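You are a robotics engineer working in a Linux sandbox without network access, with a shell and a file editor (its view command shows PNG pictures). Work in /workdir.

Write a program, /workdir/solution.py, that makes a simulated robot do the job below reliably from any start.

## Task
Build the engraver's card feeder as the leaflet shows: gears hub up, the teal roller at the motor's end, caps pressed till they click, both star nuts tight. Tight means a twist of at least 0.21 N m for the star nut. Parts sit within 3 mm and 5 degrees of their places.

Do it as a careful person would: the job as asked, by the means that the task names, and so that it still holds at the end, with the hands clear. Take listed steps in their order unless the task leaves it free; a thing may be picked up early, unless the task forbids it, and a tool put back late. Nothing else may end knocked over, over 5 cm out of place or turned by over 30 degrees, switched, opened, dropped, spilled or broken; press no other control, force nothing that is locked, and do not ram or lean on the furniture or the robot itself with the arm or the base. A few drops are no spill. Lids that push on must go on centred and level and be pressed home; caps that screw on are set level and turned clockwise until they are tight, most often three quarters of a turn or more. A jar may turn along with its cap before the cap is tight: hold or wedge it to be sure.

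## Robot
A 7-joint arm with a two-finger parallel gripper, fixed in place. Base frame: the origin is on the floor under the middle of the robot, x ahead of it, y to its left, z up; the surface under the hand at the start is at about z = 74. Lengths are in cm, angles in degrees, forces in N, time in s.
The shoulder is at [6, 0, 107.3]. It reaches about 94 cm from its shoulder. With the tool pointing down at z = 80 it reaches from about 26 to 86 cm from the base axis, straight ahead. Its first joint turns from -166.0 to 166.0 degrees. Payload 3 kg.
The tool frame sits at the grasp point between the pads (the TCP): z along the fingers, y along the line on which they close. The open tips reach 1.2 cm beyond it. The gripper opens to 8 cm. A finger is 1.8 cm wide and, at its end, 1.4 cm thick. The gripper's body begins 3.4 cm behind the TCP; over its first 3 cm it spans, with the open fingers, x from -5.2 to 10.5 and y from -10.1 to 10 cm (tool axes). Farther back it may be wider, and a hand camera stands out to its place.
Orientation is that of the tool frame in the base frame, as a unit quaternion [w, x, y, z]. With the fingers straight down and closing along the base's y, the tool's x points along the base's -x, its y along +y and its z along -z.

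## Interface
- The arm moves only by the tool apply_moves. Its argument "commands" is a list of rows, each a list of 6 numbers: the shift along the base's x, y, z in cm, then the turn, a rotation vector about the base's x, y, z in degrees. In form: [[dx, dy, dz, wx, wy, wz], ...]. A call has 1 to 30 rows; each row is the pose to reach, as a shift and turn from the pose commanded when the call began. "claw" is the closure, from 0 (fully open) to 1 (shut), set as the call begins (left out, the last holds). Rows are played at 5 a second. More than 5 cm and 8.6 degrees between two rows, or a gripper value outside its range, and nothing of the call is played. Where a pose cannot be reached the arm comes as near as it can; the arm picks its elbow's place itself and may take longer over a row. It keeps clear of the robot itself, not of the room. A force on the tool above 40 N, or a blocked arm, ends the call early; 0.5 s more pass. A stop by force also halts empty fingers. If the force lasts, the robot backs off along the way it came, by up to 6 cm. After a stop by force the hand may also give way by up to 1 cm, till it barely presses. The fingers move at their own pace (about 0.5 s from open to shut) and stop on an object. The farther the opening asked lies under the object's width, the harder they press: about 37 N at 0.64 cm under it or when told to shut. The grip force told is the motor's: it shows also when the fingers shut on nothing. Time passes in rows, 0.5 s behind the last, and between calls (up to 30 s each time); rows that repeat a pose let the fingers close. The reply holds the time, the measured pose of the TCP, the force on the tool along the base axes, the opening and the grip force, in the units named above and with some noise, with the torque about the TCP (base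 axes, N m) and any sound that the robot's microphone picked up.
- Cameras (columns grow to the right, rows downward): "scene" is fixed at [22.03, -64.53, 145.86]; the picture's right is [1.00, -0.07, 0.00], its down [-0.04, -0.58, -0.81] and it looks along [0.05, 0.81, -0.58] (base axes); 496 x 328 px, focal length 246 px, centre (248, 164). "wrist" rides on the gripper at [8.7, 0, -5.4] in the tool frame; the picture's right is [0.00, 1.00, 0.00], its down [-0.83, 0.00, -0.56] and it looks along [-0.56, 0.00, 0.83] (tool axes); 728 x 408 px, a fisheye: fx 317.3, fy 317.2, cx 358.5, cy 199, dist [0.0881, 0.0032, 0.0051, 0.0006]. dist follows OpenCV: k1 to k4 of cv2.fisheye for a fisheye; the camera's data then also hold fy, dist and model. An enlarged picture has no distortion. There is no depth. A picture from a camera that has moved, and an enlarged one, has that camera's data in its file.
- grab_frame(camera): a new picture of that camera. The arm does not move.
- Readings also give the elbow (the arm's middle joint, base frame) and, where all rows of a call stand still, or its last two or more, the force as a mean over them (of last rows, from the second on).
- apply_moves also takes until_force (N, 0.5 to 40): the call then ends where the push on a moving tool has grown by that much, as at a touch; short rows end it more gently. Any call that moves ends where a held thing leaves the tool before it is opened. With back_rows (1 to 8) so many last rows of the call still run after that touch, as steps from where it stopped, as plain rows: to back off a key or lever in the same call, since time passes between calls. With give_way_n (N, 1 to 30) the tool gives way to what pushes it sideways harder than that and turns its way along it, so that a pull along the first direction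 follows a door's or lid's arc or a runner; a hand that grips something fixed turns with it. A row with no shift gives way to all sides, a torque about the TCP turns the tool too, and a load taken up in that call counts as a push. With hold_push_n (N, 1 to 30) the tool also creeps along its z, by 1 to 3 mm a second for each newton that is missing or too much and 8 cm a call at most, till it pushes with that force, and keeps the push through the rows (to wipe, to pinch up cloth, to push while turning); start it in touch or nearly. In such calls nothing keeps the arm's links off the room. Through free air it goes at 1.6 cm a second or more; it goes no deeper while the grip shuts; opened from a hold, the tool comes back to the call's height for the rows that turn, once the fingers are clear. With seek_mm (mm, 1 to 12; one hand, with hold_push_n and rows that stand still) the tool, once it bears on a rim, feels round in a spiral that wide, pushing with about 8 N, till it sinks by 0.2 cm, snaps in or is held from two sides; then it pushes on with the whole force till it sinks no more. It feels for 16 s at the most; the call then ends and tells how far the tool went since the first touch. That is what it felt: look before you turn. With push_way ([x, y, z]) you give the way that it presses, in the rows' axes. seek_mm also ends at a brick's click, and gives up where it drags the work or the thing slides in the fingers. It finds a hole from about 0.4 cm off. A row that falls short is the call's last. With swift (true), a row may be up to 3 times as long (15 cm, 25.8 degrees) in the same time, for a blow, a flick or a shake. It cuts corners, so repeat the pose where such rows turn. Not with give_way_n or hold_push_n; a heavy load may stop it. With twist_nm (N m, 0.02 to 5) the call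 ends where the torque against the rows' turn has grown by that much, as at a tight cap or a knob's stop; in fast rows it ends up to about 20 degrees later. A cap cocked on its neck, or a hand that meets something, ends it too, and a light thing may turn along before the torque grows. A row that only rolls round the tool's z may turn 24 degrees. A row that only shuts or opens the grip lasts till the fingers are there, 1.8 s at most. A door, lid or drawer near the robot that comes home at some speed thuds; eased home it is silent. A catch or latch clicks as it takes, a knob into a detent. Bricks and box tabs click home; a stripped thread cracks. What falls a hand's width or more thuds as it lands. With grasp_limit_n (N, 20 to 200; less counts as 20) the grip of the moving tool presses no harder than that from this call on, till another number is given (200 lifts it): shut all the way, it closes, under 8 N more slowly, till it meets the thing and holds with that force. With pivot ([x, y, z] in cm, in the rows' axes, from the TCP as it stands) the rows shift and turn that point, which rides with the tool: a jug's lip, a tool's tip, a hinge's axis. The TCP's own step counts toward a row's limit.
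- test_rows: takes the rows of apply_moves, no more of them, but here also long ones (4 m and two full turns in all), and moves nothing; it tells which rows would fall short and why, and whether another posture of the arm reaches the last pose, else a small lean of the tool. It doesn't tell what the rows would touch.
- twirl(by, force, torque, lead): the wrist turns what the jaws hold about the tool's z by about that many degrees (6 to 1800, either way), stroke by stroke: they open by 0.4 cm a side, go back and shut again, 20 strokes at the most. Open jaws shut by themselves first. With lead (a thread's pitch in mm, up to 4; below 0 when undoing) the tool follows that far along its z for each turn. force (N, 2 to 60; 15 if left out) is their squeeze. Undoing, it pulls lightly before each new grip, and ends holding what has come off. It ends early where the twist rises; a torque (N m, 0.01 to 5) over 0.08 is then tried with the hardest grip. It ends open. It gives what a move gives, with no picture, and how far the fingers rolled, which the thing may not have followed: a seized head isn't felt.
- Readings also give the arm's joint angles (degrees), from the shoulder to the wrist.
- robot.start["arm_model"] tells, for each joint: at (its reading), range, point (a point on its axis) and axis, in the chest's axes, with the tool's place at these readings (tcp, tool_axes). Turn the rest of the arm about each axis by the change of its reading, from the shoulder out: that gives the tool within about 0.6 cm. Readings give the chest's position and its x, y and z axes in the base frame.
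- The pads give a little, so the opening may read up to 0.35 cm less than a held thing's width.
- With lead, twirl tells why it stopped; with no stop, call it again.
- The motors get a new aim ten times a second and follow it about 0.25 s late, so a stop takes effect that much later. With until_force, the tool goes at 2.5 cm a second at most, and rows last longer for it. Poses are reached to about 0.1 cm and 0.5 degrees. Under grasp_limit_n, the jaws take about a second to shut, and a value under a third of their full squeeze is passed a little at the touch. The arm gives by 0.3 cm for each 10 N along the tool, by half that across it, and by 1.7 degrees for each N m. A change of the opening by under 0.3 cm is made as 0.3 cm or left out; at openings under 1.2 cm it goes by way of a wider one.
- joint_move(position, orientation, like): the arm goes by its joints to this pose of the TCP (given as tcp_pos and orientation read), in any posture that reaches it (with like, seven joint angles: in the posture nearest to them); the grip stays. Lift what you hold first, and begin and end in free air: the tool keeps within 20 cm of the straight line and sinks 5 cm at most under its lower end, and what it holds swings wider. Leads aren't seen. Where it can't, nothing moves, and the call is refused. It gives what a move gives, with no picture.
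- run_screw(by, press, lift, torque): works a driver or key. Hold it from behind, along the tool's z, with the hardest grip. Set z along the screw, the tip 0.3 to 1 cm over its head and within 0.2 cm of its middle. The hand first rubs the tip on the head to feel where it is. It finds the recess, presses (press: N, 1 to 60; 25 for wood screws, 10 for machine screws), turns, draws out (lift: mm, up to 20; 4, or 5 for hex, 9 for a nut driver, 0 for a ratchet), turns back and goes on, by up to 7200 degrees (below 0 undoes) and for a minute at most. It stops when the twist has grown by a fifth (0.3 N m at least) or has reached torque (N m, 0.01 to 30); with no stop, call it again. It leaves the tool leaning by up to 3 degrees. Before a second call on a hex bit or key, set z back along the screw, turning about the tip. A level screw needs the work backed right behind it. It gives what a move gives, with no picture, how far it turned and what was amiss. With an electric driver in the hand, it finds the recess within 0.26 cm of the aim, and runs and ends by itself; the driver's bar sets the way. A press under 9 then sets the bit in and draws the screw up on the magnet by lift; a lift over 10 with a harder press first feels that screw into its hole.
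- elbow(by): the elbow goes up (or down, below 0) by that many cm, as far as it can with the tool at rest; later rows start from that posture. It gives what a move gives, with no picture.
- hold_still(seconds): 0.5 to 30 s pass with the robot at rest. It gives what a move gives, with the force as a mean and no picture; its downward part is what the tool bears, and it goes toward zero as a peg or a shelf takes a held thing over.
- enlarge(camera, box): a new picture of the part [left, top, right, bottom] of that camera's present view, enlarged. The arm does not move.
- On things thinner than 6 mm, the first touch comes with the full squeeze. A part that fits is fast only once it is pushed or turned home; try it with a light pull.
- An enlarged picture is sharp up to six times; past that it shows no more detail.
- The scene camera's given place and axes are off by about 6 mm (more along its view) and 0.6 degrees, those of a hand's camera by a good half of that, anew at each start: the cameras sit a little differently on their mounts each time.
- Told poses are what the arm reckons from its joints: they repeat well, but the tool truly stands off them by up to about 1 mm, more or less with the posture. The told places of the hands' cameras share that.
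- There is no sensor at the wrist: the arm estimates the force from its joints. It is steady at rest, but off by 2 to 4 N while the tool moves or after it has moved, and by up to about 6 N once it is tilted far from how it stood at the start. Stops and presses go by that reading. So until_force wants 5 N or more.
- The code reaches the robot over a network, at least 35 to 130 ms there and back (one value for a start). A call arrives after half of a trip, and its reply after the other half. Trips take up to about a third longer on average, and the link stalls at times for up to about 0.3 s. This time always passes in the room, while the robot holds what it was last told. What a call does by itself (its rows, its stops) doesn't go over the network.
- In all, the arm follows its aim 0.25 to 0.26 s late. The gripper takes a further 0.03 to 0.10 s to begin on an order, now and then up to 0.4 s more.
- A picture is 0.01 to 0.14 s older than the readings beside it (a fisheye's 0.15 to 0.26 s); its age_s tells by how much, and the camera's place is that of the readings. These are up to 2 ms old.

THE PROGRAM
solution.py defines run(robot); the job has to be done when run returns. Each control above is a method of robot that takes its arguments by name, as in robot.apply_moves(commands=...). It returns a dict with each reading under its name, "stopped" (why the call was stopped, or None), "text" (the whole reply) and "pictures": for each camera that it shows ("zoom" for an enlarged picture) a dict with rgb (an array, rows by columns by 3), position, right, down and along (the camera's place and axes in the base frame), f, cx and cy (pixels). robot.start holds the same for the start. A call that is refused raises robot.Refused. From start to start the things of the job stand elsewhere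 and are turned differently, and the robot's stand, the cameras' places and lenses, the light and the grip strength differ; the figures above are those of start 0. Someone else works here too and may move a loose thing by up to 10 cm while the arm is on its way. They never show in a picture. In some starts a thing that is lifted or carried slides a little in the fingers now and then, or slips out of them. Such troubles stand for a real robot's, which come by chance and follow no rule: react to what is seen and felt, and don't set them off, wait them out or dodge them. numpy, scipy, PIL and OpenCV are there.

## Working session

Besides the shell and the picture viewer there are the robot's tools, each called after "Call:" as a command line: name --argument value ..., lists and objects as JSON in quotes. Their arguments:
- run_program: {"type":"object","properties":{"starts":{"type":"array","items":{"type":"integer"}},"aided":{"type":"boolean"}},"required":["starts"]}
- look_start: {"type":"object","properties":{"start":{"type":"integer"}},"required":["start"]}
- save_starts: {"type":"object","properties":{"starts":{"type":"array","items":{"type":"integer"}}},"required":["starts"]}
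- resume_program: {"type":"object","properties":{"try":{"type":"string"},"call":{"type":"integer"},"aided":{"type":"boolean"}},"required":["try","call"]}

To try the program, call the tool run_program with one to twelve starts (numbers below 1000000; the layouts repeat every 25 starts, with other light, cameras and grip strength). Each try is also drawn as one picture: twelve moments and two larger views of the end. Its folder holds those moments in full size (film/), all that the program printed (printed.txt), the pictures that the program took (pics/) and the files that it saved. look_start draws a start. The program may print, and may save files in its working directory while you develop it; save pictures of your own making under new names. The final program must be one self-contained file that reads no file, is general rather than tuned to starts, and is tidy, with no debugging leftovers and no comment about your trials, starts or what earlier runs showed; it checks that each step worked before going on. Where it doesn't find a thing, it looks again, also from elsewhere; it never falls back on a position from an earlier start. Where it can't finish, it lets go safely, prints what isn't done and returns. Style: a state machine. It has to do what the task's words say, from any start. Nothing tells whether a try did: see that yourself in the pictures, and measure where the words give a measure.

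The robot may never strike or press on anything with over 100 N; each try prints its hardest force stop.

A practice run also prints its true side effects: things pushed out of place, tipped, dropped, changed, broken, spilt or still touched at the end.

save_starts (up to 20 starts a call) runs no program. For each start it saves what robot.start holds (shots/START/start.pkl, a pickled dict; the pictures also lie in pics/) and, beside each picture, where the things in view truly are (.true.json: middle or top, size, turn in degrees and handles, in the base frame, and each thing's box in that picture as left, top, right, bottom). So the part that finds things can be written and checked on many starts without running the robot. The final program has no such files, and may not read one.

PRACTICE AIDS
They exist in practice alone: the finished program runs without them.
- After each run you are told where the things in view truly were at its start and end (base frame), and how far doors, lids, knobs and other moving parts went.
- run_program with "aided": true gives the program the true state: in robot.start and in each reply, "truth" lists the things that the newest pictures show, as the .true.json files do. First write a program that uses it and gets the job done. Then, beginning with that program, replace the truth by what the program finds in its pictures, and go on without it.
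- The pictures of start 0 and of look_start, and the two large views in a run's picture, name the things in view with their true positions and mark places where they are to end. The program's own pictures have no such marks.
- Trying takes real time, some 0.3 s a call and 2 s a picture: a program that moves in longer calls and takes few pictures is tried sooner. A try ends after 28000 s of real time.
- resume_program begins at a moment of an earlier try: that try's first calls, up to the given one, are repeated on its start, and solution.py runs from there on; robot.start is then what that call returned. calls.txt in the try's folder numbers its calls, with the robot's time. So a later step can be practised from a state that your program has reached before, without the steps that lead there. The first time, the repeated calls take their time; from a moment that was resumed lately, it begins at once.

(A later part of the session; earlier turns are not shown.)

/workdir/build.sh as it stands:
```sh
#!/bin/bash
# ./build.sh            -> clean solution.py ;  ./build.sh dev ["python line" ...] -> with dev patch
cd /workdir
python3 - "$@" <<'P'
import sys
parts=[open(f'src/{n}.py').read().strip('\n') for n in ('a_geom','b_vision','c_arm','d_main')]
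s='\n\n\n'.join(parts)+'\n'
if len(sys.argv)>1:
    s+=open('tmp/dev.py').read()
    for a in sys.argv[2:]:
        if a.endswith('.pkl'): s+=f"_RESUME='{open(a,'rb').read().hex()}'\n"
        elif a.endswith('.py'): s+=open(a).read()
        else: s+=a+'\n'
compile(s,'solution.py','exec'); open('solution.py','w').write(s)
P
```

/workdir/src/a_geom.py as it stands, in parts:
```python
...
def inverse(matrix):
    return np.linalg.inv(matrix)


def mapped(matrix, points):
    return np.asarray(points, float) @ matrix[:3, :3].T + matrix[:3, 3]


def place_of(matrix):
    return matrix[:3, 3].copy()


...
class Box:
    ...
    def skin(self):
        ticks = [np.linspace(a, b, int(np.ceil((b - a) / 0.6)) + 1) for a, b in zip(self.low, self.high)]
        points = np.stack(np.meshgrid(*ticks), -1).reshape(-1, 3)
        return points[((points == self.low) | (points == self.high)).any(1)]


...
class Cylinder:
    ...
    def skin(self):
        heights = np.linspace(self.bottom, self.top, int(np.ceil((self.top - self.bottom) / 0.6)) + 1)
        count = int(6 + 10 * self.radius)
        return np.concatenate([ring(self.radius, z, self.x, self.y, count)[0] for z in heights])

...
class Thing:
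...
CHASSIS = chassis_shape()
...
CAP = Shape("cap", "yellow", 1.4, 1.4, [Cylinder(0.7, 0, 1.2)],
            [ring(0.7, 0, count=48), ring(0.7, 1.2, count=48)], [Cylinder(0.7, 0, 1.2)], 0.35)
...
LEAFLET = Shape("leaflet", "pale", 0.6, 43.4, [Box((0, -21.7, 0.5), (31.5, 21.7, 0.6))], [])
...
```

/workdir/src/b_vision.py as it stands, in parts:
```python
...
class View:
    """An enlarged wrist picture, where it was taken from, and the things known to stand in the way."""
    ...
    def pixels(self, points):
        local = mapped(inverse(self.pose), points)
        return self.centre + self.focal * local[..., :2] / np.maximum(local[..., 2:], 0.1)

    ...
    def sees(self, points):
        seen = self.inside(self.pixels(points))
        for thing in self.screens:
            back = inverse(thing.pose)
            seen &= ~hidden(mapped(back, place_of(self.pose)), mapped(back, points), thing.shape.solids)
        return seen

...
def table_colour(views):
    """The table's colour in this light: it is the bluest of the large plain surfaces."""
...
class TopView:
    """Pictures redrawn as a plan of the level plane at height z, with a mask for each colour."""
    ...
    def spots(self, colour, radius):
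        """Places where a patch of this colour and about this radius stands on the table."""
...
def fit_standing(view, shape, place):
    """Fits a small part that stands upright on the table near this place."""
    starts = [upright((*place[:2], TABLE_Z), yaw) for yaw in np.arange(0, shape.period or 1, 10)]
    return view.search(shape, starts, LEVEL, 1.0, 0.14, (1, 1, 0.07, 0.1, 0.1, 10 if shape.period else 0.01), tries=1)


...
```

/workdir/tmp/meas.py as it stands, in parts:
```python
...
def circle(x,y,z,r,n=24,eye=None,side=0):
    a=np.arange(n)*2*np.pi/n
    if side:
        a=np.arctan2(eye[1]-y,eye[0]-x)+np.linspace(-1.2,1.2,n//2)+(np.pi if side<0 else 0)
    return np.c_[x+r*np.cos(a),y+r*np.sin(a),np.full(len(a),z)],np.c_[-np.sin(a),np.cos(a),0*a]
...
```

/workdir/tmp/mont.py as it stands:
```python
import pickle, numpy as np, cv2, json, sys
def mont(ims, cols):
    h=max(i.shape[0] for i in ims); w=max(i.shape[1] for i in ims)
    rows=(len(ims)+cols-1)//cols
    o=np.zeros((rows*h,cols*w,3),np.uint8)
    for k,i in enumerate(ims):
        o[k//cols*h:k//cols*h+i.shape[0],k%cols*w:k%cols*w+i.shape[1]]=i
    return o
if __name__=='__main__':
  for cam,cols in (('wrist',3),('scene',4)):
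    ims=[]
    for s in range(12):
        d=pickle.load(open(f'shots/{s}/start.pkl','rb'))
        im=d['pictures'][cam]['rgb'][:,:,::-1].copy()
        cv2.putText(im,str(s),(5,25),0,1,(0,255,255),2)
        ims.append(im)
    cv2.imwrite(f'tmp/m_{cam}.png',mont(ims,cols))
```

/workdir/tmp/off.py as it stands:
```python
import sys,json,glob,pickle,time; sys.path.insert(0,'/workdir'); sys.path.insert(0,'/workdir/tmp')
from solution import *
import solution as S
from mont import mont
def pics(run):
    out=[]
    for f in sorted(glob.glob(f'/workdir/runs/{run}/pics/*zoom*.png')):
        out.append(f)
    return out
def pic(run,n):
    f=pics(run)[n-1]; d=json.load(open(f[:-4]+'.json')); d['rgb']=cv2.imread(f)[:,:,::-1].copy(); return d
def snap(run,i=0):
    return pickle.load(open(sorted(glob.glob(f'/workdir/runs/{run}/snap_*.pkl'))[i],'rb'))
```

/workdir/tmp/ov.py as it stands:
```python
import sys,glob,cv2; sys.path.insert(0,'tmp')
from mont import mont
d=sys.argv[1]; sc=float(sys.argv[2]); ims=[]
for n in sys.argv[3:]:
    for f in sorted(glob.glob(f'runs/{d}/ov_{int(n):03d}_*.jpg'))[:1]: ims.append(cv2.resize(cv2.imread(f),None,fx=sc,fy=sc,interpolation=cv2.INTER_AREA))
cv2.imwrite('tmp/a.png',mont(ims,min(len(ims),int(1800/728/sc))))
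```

```bash
cd /workdir && sed -n 76,135p runs/015_start3/printed.txt | cut -c1-170 | grep -v "TEXT \[\]"; python3 tmp/ov.py 015_start3 0.6 69 70 74 75 76 77 78 79
```

```text
  c360 t545 apply 2 {} -> [49.09, 42.39, 81.01] F[-6.7, -8.2, 22.1] w1.29 g22.0 q3 10 q7 -30  
RELEASE  c360
  c361 t547 apply 1 {'claw': 0.75} -> [49.07, 42.38, 81.01] F[1.0, -1.3, -0.4] w1.98 g0.1 q3 10 q7 -30  
  c362 t548 apply 2 {} -> [49.08, 42.35, 84.23] F[1.1, 0.1, -0.3] w1.98 g0.0 q3 11 q7 -31  
CHECK  c362
  c363 t549 apply 1 {'claw': 0.0} -> [49.1, 42.31, 84.33] F[1.2, 0.5, 0.2] w7.98 g0.1 q3 11 q7 -31  
   v74 fit cap 0.92 [49.07 42.36 79.71] yaw 82.3 lean 0.3 moved [-0.025  0.038  0.032][-0.09 -0.21 -0.  ]
CHOOSE cap c365
SEARCH  c365
  c366 t553 apply 10 {} -> [49.09, 42.28, 112.85] F[1.1, 1.7, -0.8] w7.98 g0.0 q3 15 q7 -36  
  c367 t556 apply 11 {'claw': 0.0} -> [3.41, 47.96, 112.88] F[0.9, 1.3, -0.1] w7.98 g0.1 q3 37 q7 -9  
  c370 t559 apply 6 {'claw': 0.0} -> [27.89, 42.74, 112.94] F[0.9, 1.2, 0.4] w7.98 g0.0 q3 24 q7 -6  
  c373 t562 apply 6 {'claw': 0.0} -> [46.3, 26.09, 112.98] F[0.6, -0.3, 1.0] w7.98 g0.0 q3 10 q7 -2  
  c376 t566 apply 6 {'claw': 0.0} -> [53.91, 2.53, 112.96] F[0.5, -0.1, -0.3] w7.98 g0.1 q3 -4 q7 1  
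  c379 t569 apply 6 {'claw': 0.0} -> [48.7, -21.8, 113.01] F[-0.2, 1.1, 0.1] w7.98 g0.0 q3 -20 q7 4  
  c382 t572 apply 6 {'claw': 0.0} -> [32.1, -40.2, 112.99] F[0.8, 0.2, -1.1] w7.98 g0.0 q3 -33 q7 8  
   v75 small 
   v76 small 
   v77 small star nu 0.97, star nu 0.90
   v78 small star nu 0.91, star nu 0.84
   v79 small 
   v80 small 
   v75 plate bearing bar 1.00 [38.30 71.10 75.38] yaw 138.7 lean 0.0
CHOOSE cap c384
SEARCH  c384
  c385 t585 apply 1 {} -> [32.16, -40.21, 112.97] F[1.1, 0.4, -0.8] w7.98 g0.0 q3 -33 q7 8  
  c386 t587 apply 3 {'claw': 0.0} -> [40.01, -33.93, 112.98] F[-0.9, -0.3, -0.7] w7.98 g0.2 q3 -28 q7 6  
  c389 t590 apply 6 {'claw': 0.0} -> [52.35, -12.38, 112.99] F[1.2, 1.1, -0.6] w7.98 g0.0 q3 -13 q7 3  
  c392 t593 apply 6 {'claw': 0.0} -> [52.32, 12.53, 112.98] F[0.3, 0.0, 0.6] w7.98 g0.1 q3 1 q7 -0  
  c395 t597 apply 6 {'claw': 0.0} -> [40.0, 33.86, 113.03] F[0.0, 0.8, -0.1] w7.98 g0.2 q3 16 q7 -3  
  c398 t600 apply 6 {'claw': 0.0} -> [18.41, 46.32, 113.01] F[0.3, 0.6, -0.9] w7.98 g0.0 q3 28 q7 -6  
  c401 t604 apply 6 {'claw': 0.0} -> [-6.39, 46.46, 112.95] F[-1.0, 0.2, -1.1] w7.98 g0.0 q3 41 q7 -10  
   v81 small 
   v82 small 
   v83 small star nu 0.96, star nu 0.93
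   v84 small star nu 0.98
   v85 small 
   v86 small 
   v81 plate bearing bar 0.98 [38.25 71.08 75.33] yaw 138.7 lean 0.1
CHOOSE cap c403
SEARCH  c403
  c404 t619 apply 1 {} -> [-6.42, 46.36, 113.02] F[-1.2, 0.8, -0.8] w7.98 g0.0 q3 41 q7 -10  
  c405 t622 apply 3 {'claw': 0.0} -> [-15.87, 42.69, 112.97] F[0.3, 0.6, 0.2] w7.98 g0.1 q3 -6 q7 2  
  c408 t625 apply 6 {'claw': 0.0} -> [8.53, 47.96, 113.02] F[-1.2, -0.6, -1.3] w7.98 g0.0 q3 -21 q7 5  
  c411 t628 apply 6 {'claw': 0.0} -> [32.17, 40.19, 113.04] F[0.1, 0.7, -0.3] w7.98 g0.1 q3 -33 q7 8  
  c414 t631 apply 6 {'claw': 0.0} -> [48.69, 21.78, 112.99] F[0.3, 1.2, 0.3] w7.98 g0.1 q3 -47 q7 13  
  c417 t635 apply 6 {'claw': 0.0} -> [53.95, -2.47, 112.94] F[1.0, -1.0, 0.1] w7.98 g0.2 q3 -56 q7 19  
  c420 t639 apply 6 {'claw': 0.0} -> [46.28, -26.07, 112.99] F[1.0, 0.9, 0.7] w7.98 g0.1 q3 -62 q7 25  
   v87 small 
   v88 small 
   v89 small 
   v90 small star nu 0.95, star nu 0.89
   v91 small star nu 0.84
   v92 small 
   v87 plate bearing bar 0.98 [38.32 71.08 75.41] yaw 138.8 lean 0.0
CHOOSE cap c422
SEARCH  c422
  c423 t654 apply 1 {} -> [46.23, -26.12, 113.0] F[0.9, 0.6, 0.3] w7.98 g0.1 q3 -62 q7 25  
```

View /workdir/tmp/a.png

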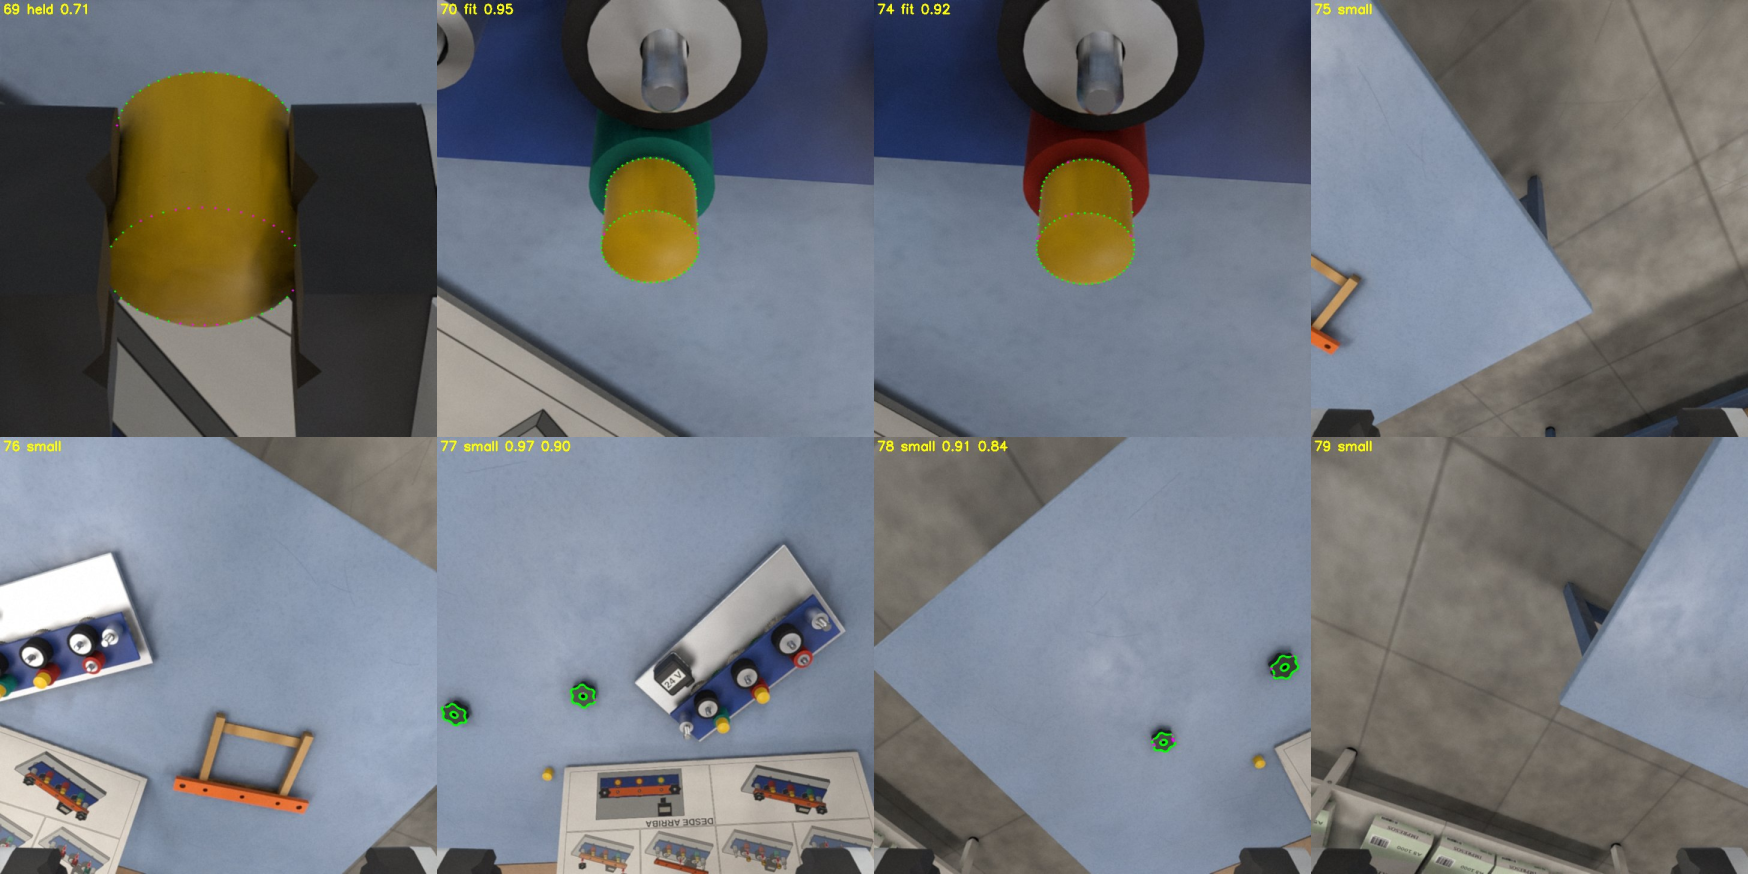

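```bash
cd /workdir
./build.sh; cat > tmp/t5.py <<'E'
from off import *
d=snap('015_start3',-1); lf=Thing(LEAFLET,d['leaflet'][1]); ch=Thing(CHASSIS,d['chassis'][1])
print(len(pics('015_start3')))
vs=[View(pic('015_start3',n-66),d['err'],[lf,ch]) for n in range(75,81)]
table=table_colour(vs); ims=[]
for v in vs[2:4]:
    plan=TopView([v],table,(78,25),12,0.15,75.2)
    sp=plan.spots('yellow',.7); print(sp,[ (t.score,v.sees(t.skin()).mean(),mapped(inverse(lf.pose),place_of(t.pose))) for t in (fit_standing(v,CAP,s) for s in sp)])
    im=v.rgb[:,:,::-1].copy()
    for p in v.pixels(lf.skin()): cv2.circle(im,(int(p[0]),int(p[1])),0,(0,0,255))
    ims+= [cv2.resize(plan.rgb[:,:,::-1],(400,400)), im[328:,(0 if v is vs[2] else 328):][:,:400]]
cv2.imwrite('a.png',mont(ims,4))
E
cd tmp; python3 t5.py
```

```text
45
[] []
[] []
```

View /workdir/tmp/a.png

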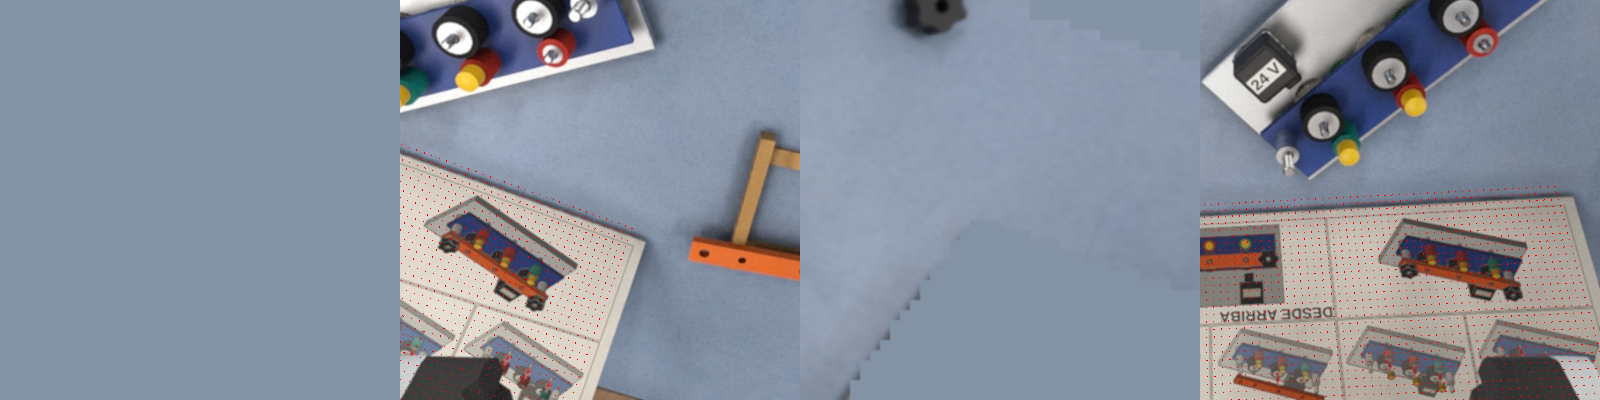

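```bash
cd /workdir; ls; ls src tmp runs; cat build.sh
```

```text
build.sh
pics
runs
shots
solution.py
src
start0
tmp
runs:
002_start1
004_start0
005_start0
006_start16
007_start0
008_start0
009_start0
010_start12
010_start14
010_start2
010_start22
010_start8
010_start9
011_start0
012_start0
013_start0
014_start3
015_start3

src:
a_geom.py
b_vision.py
c_arm.py
d_main.py

tmp:
a.png
b.png
ba.py
ba2.py
dev.py
l1.png
l2.png
l3.png
lib.py
ls.py
m_scene.png
m_wrist.png
meas.py
misc.py
mont.py
off.py
ov.py
par.pkl
par2.pkl
parts.py
t1.py
t2.py
t3.py
t4.py
t5.py
t_survey.py
v1.py
x1.py
x2.py
#!/bin/bash
# ./build.sh            -> clean solution.py ;  ./build.sh dev ["python line" ...] -> with dev patch
cd /workdir
python3 - "$@" <<'P'
import sys
parts=[open(f'src/{n}.py').read().strip('\n') for n in ('a_geom','b_vision','c_arm','d_main')]
s='\n\n\n'.join(parts)+'\n'
if len(sys.argv)>1:
    s+=open('tmp/dev.py').read()
    for a in sys.argv[2:]:
        if a.endswith('.pkl'): s+=f"_RESUME='{open(a,'rb').read().hex()}'\n"
        elif a.endswith('.py'): s+=open(a).read()
        else: s+=a+'\n'
compile(s,'solution.py','exec'); open('solution.py','w').write(s)
P
```

```bash
cd /workdir; cat src/a_geom.py
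```

```text
"""Builds the engraver's card feeder in the order of its leaflet.

All seeing is done with the wrist camera: colours tell roughly where things are, and models of the
parts fitted to the edges of enlarged pictures tell exactly. Lengths are in cm, angles in degrees.
"""
from collections import Counter
from dataclasses import dataclass, field
from enum import Enum, auto
from functools import cached_property, lru_cache
from itertools import product

import cv2
import numpy as np
from scipy.optimize import least_squares
from scipy.spatial.transform import Rotation

TABLE_Z = 74.0


# ---------------------------------------------------------------- poses (4 x 4 matrices)

def pose(place=(0, 0, 0), turn=(0, 0, 0)):
    matrix = np.eye(4)
    matrix[:3, :3] = Rotation.from_rotvec(np.array(turn, float), degrees=True).as_matrix()
    matrix[:3, 3] = place
    return matrix


def upright(place, yaw=0.0):
    return pose(place, (0, 0, yaw))


def shifted(matrix, shift):
    return pose(shift) @ matrix


def raised(matrix, height):
    return shifted(matrix, (0, 0, height))


def inverse(matrix):
    return np.linalg.inv(matrix)


def mapped(matrix, points):
    return np.asarray(points, float) @ matrix[:3, :3].T + matrix[:3, 3]


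def place_of(matrix):
    return matrix[:3, 3].copy()


def turn_of(matrix):
    return Rotation.from_matrix(matrix[:3, :3]).as_rotvec(degrees=True)


def yaw_of(matrix):
    return np.degrees(np.arctan2(matrix[1, 0], matrix[0, 0]))


def lean_of(matrix):
    return np.degrees(np.arccos(np.clip(matrix[2, 2], -1, 1)))


def apart(first, second):
    """Distance between the origins of two poses, seen from above."""
    return np.linalg.norm(first[:2, 3] - second[:2, 3])


def wrapped(angle, period=360.0):
    return (angle + period / 2) % period - period / 2


def unit(vectors):
    return vectors / (np.linalg.norm(vectors, axis=-1, keepdims=True) + 1e-12)


# ---------------------------------------------------------------- solids and their edges

def slab_span(origin, rays, low, high):
    rays = np.where(np.abs(rays) < 1e-9, 1e-9, rays)
    first, second = (low - origin) / rays, (high - origin) / rays
    return np.minimum(first, second), np.maximum(first, second)


@dataclass(frozen=True)
class Box:
    low: tuple
    high: tuple

    def span(self, origin, rays):
        """Where rays enter and leave the solid, in multiples of their length."""
        enter, leave = slab_span(origin, rays, np.array(self.low), np.array(self.high))
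        return enter.max(1), leave.min(1)

    def skin(self):
        ticks = [np.linspace(a, b, int(np.ceil((b - a) / 0.6)) + 1) for a, b in zip(self.low, self.high)]
        points = np.stack(np.meshgrid(*ticks), -1).reshape(-1, 3)
        return points[((points == self.low) | (points == self.high)).any(1)]


@dataclass(frozen=True)
class Cylinder:
    radius: float
    bottom: float
    top: float
    x: float = 0.0
    y: float = 0.0

    def span(self, origin, rays):
        offset = origin[:2] - (self.x, self.y)
        square = (rays[:, :2] ** 2).sum(1) + 1e-12
        middle = -(rays[:, :2] @ offset) / square
        half = np.sqrt(np.maximum(middle ** 2 - (offset @ offset - self.radius ** 2) / square, 0))
        enter, leave = slab_span(origin[2], rays[:, 2], self.bottom, self.top)
        return np.maximum(enter, middle - half), np.minimum(leave, middle + half)

    def skin(self):
        heights = np.linspace(self.bottom, self.top, int(np.ceil((self.top - self.bottom) / 0.6)) + 1)
        count = int(6 + 10 * self.radius)
        return np.concatenate([ring(self.radius, z, self.x, self.y, count)[0] for z in heights])

    def sides(self, eye):
        """The two straight edges of the outline as it is seen from the eye."""
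        away = eye[:2] - (self.x, self.y)
        spread = np.arccos(min(1.0, self.radius / (np.linalg.norm(away) + 1e-9)))
        edges = []
        for angle in np.arctan2(away[1], away[0]) + np.array([-spread, spread]):
            x, y = self.x + self.radius * np.cos(angle), self.y + self.radius * np.sin(angle)
            edges.append(line((x, y, self.bottom), (x, y, self.top), 0.25))
        return edges


def ring(radius, z, x=0.0, y=0.0, count=36):
    """Points on a level circle and the tangents there."""
    angle = np.arange(count) * 2 * np.pi / count
    return (np.c_[x + radius * np.cos(angle), y + radius * np.sin(angle), np.full(count, z)],
            np.c_[-np.sin(angle), np.cos(angle), np.zeros(count)])


def line(start, end, spacing=0.4):
    start, way = np.array(start, float), np.subtract(end, start)
    count = max(2, int(np.linalg.norm(way) / spacing))
    return start + np.outer((np.arange(count) + 0.5) / count, way), np.tile(unit(way), (count, 1))


def outline(corners, z, spacing=0.4):
    return [line((*a, z), (*b, z), spacing) for a, b in zip(corners, np.roll(corners, -1, 0))]


def rectangle(half_x, half_y, z):
    return outline([(-half_x, -half_y), (half_x, -half_y), (half_x, half_y), (-half_x, half_y)], z)


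def hidden(eye, points, solids):
    """Which of the points lie behind one of the solids."""
    rays = points - eye
    length = np.linalg.norm(rays, axis=1)
    behind = np.zeros(len(points), bool)
    for solid in solids:
        enter, leave = solid.span(eye, rays)
        behind |= (np.minimum(leave, 1) - np.maximum(enter, 0)) * length > 0.05
    return behind


@dataclass(eq=False)
class Shape:
    """A kind of thing. Its origin is the middle of its underside; a loose part's bore runs along z."""
    name: str
    colour: str
    height: float
    width: float                 # between the jaws
    solids: list
    creases: list                # edges that are the same from wherever they are seen
    rounds: list = field(default_factory=list)
    grip_z: float = 0.0          # height of the finger tips over the underside when it is gripped
    period: float = 0.0          # turn about z after which it looks the same; 0 if it is round

    def edges(self, eye):
        pieces = self.creases + [side for cylinder in self.rounds for side in cylinder.sides(eye)]
        return np.concatenate([p[0] for p in pieces]), np.concatenate([p[1] for p in pieces])

    @cached_property
    def skin(self):
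        return np.concatenate([solid.skin() for solid in self.solids])


@dataclass(eq=False)
class Thing:
    shape: Shape
    pose: np.ndarray
    score: float = 1.0

    def skin(self):
        return mapped(self.pose, self.shape.skin)

    def middle(self):
        return mapped(self.pose, (0, 0, self.shape.height / 2))


# ---------------------------------------------------------------- the kit

def gear(name, colour, radius):
    solids = [Cylinder(radius, 0, 0.9), Cylinder(0.7, 0.9, 1.3)]
    creases = [ring(0.343, 1.3), ring(0.7, 1.3, count=48), ring(0.7, 0.9, count=24), ring(0.343, 0)]
    return Shape(name, colour, 1.3, 2 * radius, solids, creases, grip_z=0.25)


def roller(name, colour, radius, core):
    tyre = Cylinder(radius, 0.1, 2.1)
    creases = [ring(r, z) for r, z in ((0.343, 0), (core, 0), (radius, 0.1), (radius, 2.1), (core, 2.2), (0.343, 2.2))]
    return Shape(name, colour, 2.2, 2 * radius, [tyre, Cylinder(core, 0, 2.2)], creases, [tyre], 0.8)


def star_nut():
    profile = ((-22, 1.32), (-8, 1.59), (0, 1.604), (8, 1.59), (22, 1.32), (30, 1.305))
    corners = [(r * np.cos(np.radians(lobe + a)), r * np.sin(np.radians(lobe + a)))
               for lobe in range(0, 360, 60) for a, r in profile]
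    creases = outline(corners, 1.5) + [ring(0.433, 1.5)]
    return Shape("star nut", "dark", 1.5, 3.0, [Cylinder(1.55, 0, 1.5)], creases, grip_z=0.5, period=60)


def plate(name, colour, half_width, height, holes, period):
    creases = rectangle(10.195, half_width, height) + [ring(r, height, x, y, 20) for x, y, r in holes]
    solid = Box((-10.2, -half_width, 0), (10.2, half_width, height))
    return Shape(name, colour, height, 2 * half_width, [solid], creases, grip_z=-0.25, period=period)


BACK_ROW, FRONT_ROW = -0.68, -3.28
SHAFTS, IDLER_PINS, POSTS = (-5.6, 0.0, 5.6), (-2.8, 2.8), (-9.0, 9.0)    # the motor's end comes first
BACK_TOP, FRONT_TOP, IDLER_TOP, POST_TOP = 6.95, 6.57, 2.7, 8.05
MOTOR = Box((-7.6, 2.7, 1.2), (-4.1, 6.2, 4.55))


def chassis_shape():
    pins = [Cylinder(0.3, 1.2, top, x, y) for xs, y, top in
            ((SHAFTS, BACK_ROW, BACK_TOP), (SHAFTS, FRONT_ROW, FRONT_TOP), (IDLER_PINS, BACK_ROW, IDLER_TOP)) for x in xs]
    pins += [Cylinder(0.397, 2.8, POST_TOP, x, BACK_ROW) for x in POSTS]
    collars = [Cylinder(0.945, 1.2, 2.8, x, BACK_ROW) for x in POSTS]
    solids = [Box((-10.9, -6.16, 0), (10.9, 6.16, 1.2)), MOTOR, Box((-6.6, 1.3, 1.2), (-5.2, 2.7, 2.3))]
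    creases = rectangle(10.93, 6.19, 1.23) + [ring(p.radius - 0.105, p.top, p.x, p.y, 10) for p in pins]
    rounds = [Cylinder(p.radius, p.bottom + 0.3, p.top - 0.2, p.x, p.y) for p in pins]
    return Shape("chassis", "pale", POST_TOP, 12.5, solids + pins + collars, creases, rounds, period=360)


CHASSIS = chassis_shape()
DRIVE_GEAR = gear("drive gear", "pale", 1.55)
IDLER_GEAR = gear("idler gear", "green", 1.15)
DRIVE_ROLLER = roller("drive roller", "dark", 1.45, 1.07)
RED_ROLLER = roller("red roller", "red", 1.0, 0.62)
TEAL_ROLLER = roller("teal roller", "teal", 1.0, 0.62)
SLEEVE = Shape("spacer sleeve", "metal", 2.4, 1.6, [Cylinder(0.8, 0, 2.4)],
               [ring(r, z) for r in (0.453, 0.8) for z in (0, 2.4)], [Cylinder(0.8, 0, 2.4)], 1.0)
CAP = Shape("cap", "yellow", 1.4, 1.4, [Cylinder(0.7, 0, 1.2)],
            [ring(0.7, 0, count=48), ring(0.7, 1.2, count=48)], [Cylinder(0.7, 0, 1.2)], 0.35)
STAR_NUT = star_nut()
DECK = plate("deck", "navy", 2.74, 0.6, [(x, y, 0.385) for x in SHAFTS for y in (1.3, -1.3)]
             + [(x, 1.3, 0.48) for x in POSTS], 360)
BAR = plate("bearing bar", "orange", 1.1, 0.8, [(x, 0, 0.365) for x in SHAFTS] + [(x, 0, 0.46) for x in POSTS], 180)
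SMALL_PARTS = (DRIVE_GEAR, IDLER_GEAR, DRIVE_ROLLER, RED_ROLLER, TEAL_ROLLER, SLEEVE, CAP, STAR_NUT)
PLATES = (DECK, BAR)
REST = Shape("rest", "pale", 1.4, 12.6, [Box((x - 0.6, -4.7, 0), (x + 0.6, 10.7, 1.4)) for x in (-5.7, 5.7)], [])
LEAFLET = Shape("leaflet", "pale", 0.6, 43.4, [Box((0, -21.7, 0.5), (31.5, 21.7, 0.6))], [])
LEAFLET_SLOPE = 59.0


@dataclass(eq=False)
class Job:
    """One part and its seat, in the frame of the chassis."""
    shape: Shape
    x: float
    y: float
    z: float
    pin_top: float


def leaflet_jobs():
    def row(shape, xs, y, z, pin_top):
        return [Job(shape, x, y, z, pin_top) for x in xs]

    return (row(DRIVE_GEAR, SHAFTS, BACK_ROW, 1.3, BACK_TOP)
            + row(IDLER_GEAR, IDLER_PINS, BACK_ROW, 1.3, IDLER_TOP)
            + row(DECK, [0], (BACK_ROW + FRONT_ROW) / 2, 2.8, POST_TOP)
            + row(DRIVE_ROLLER, SHAFTS, BACK_ROW, 3.4, BACK_TOP)
            + row(SLEEVE, POSTS, BACK_ROW, 3.4, POST_TOP)
            + row(TEAL_ROLLER, SHAFTS[:1], FRONT_ROW, 3.4, FRONT_TOP)
            + row(RED_ROLLER, SHAFTS[1:], FRONT_ROW, 3.4, FRONT_TOP)
            + row(CAP, SHAFTS, FRONT_ROW, 5.7, FRONT_TOP)
            + row(BAR, [0], BACK_ROW, 5.8, POST_TOP)
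            + row(STAR_NUT, POSTS, BACK_ROW, 6.6, POST_TOP))
```

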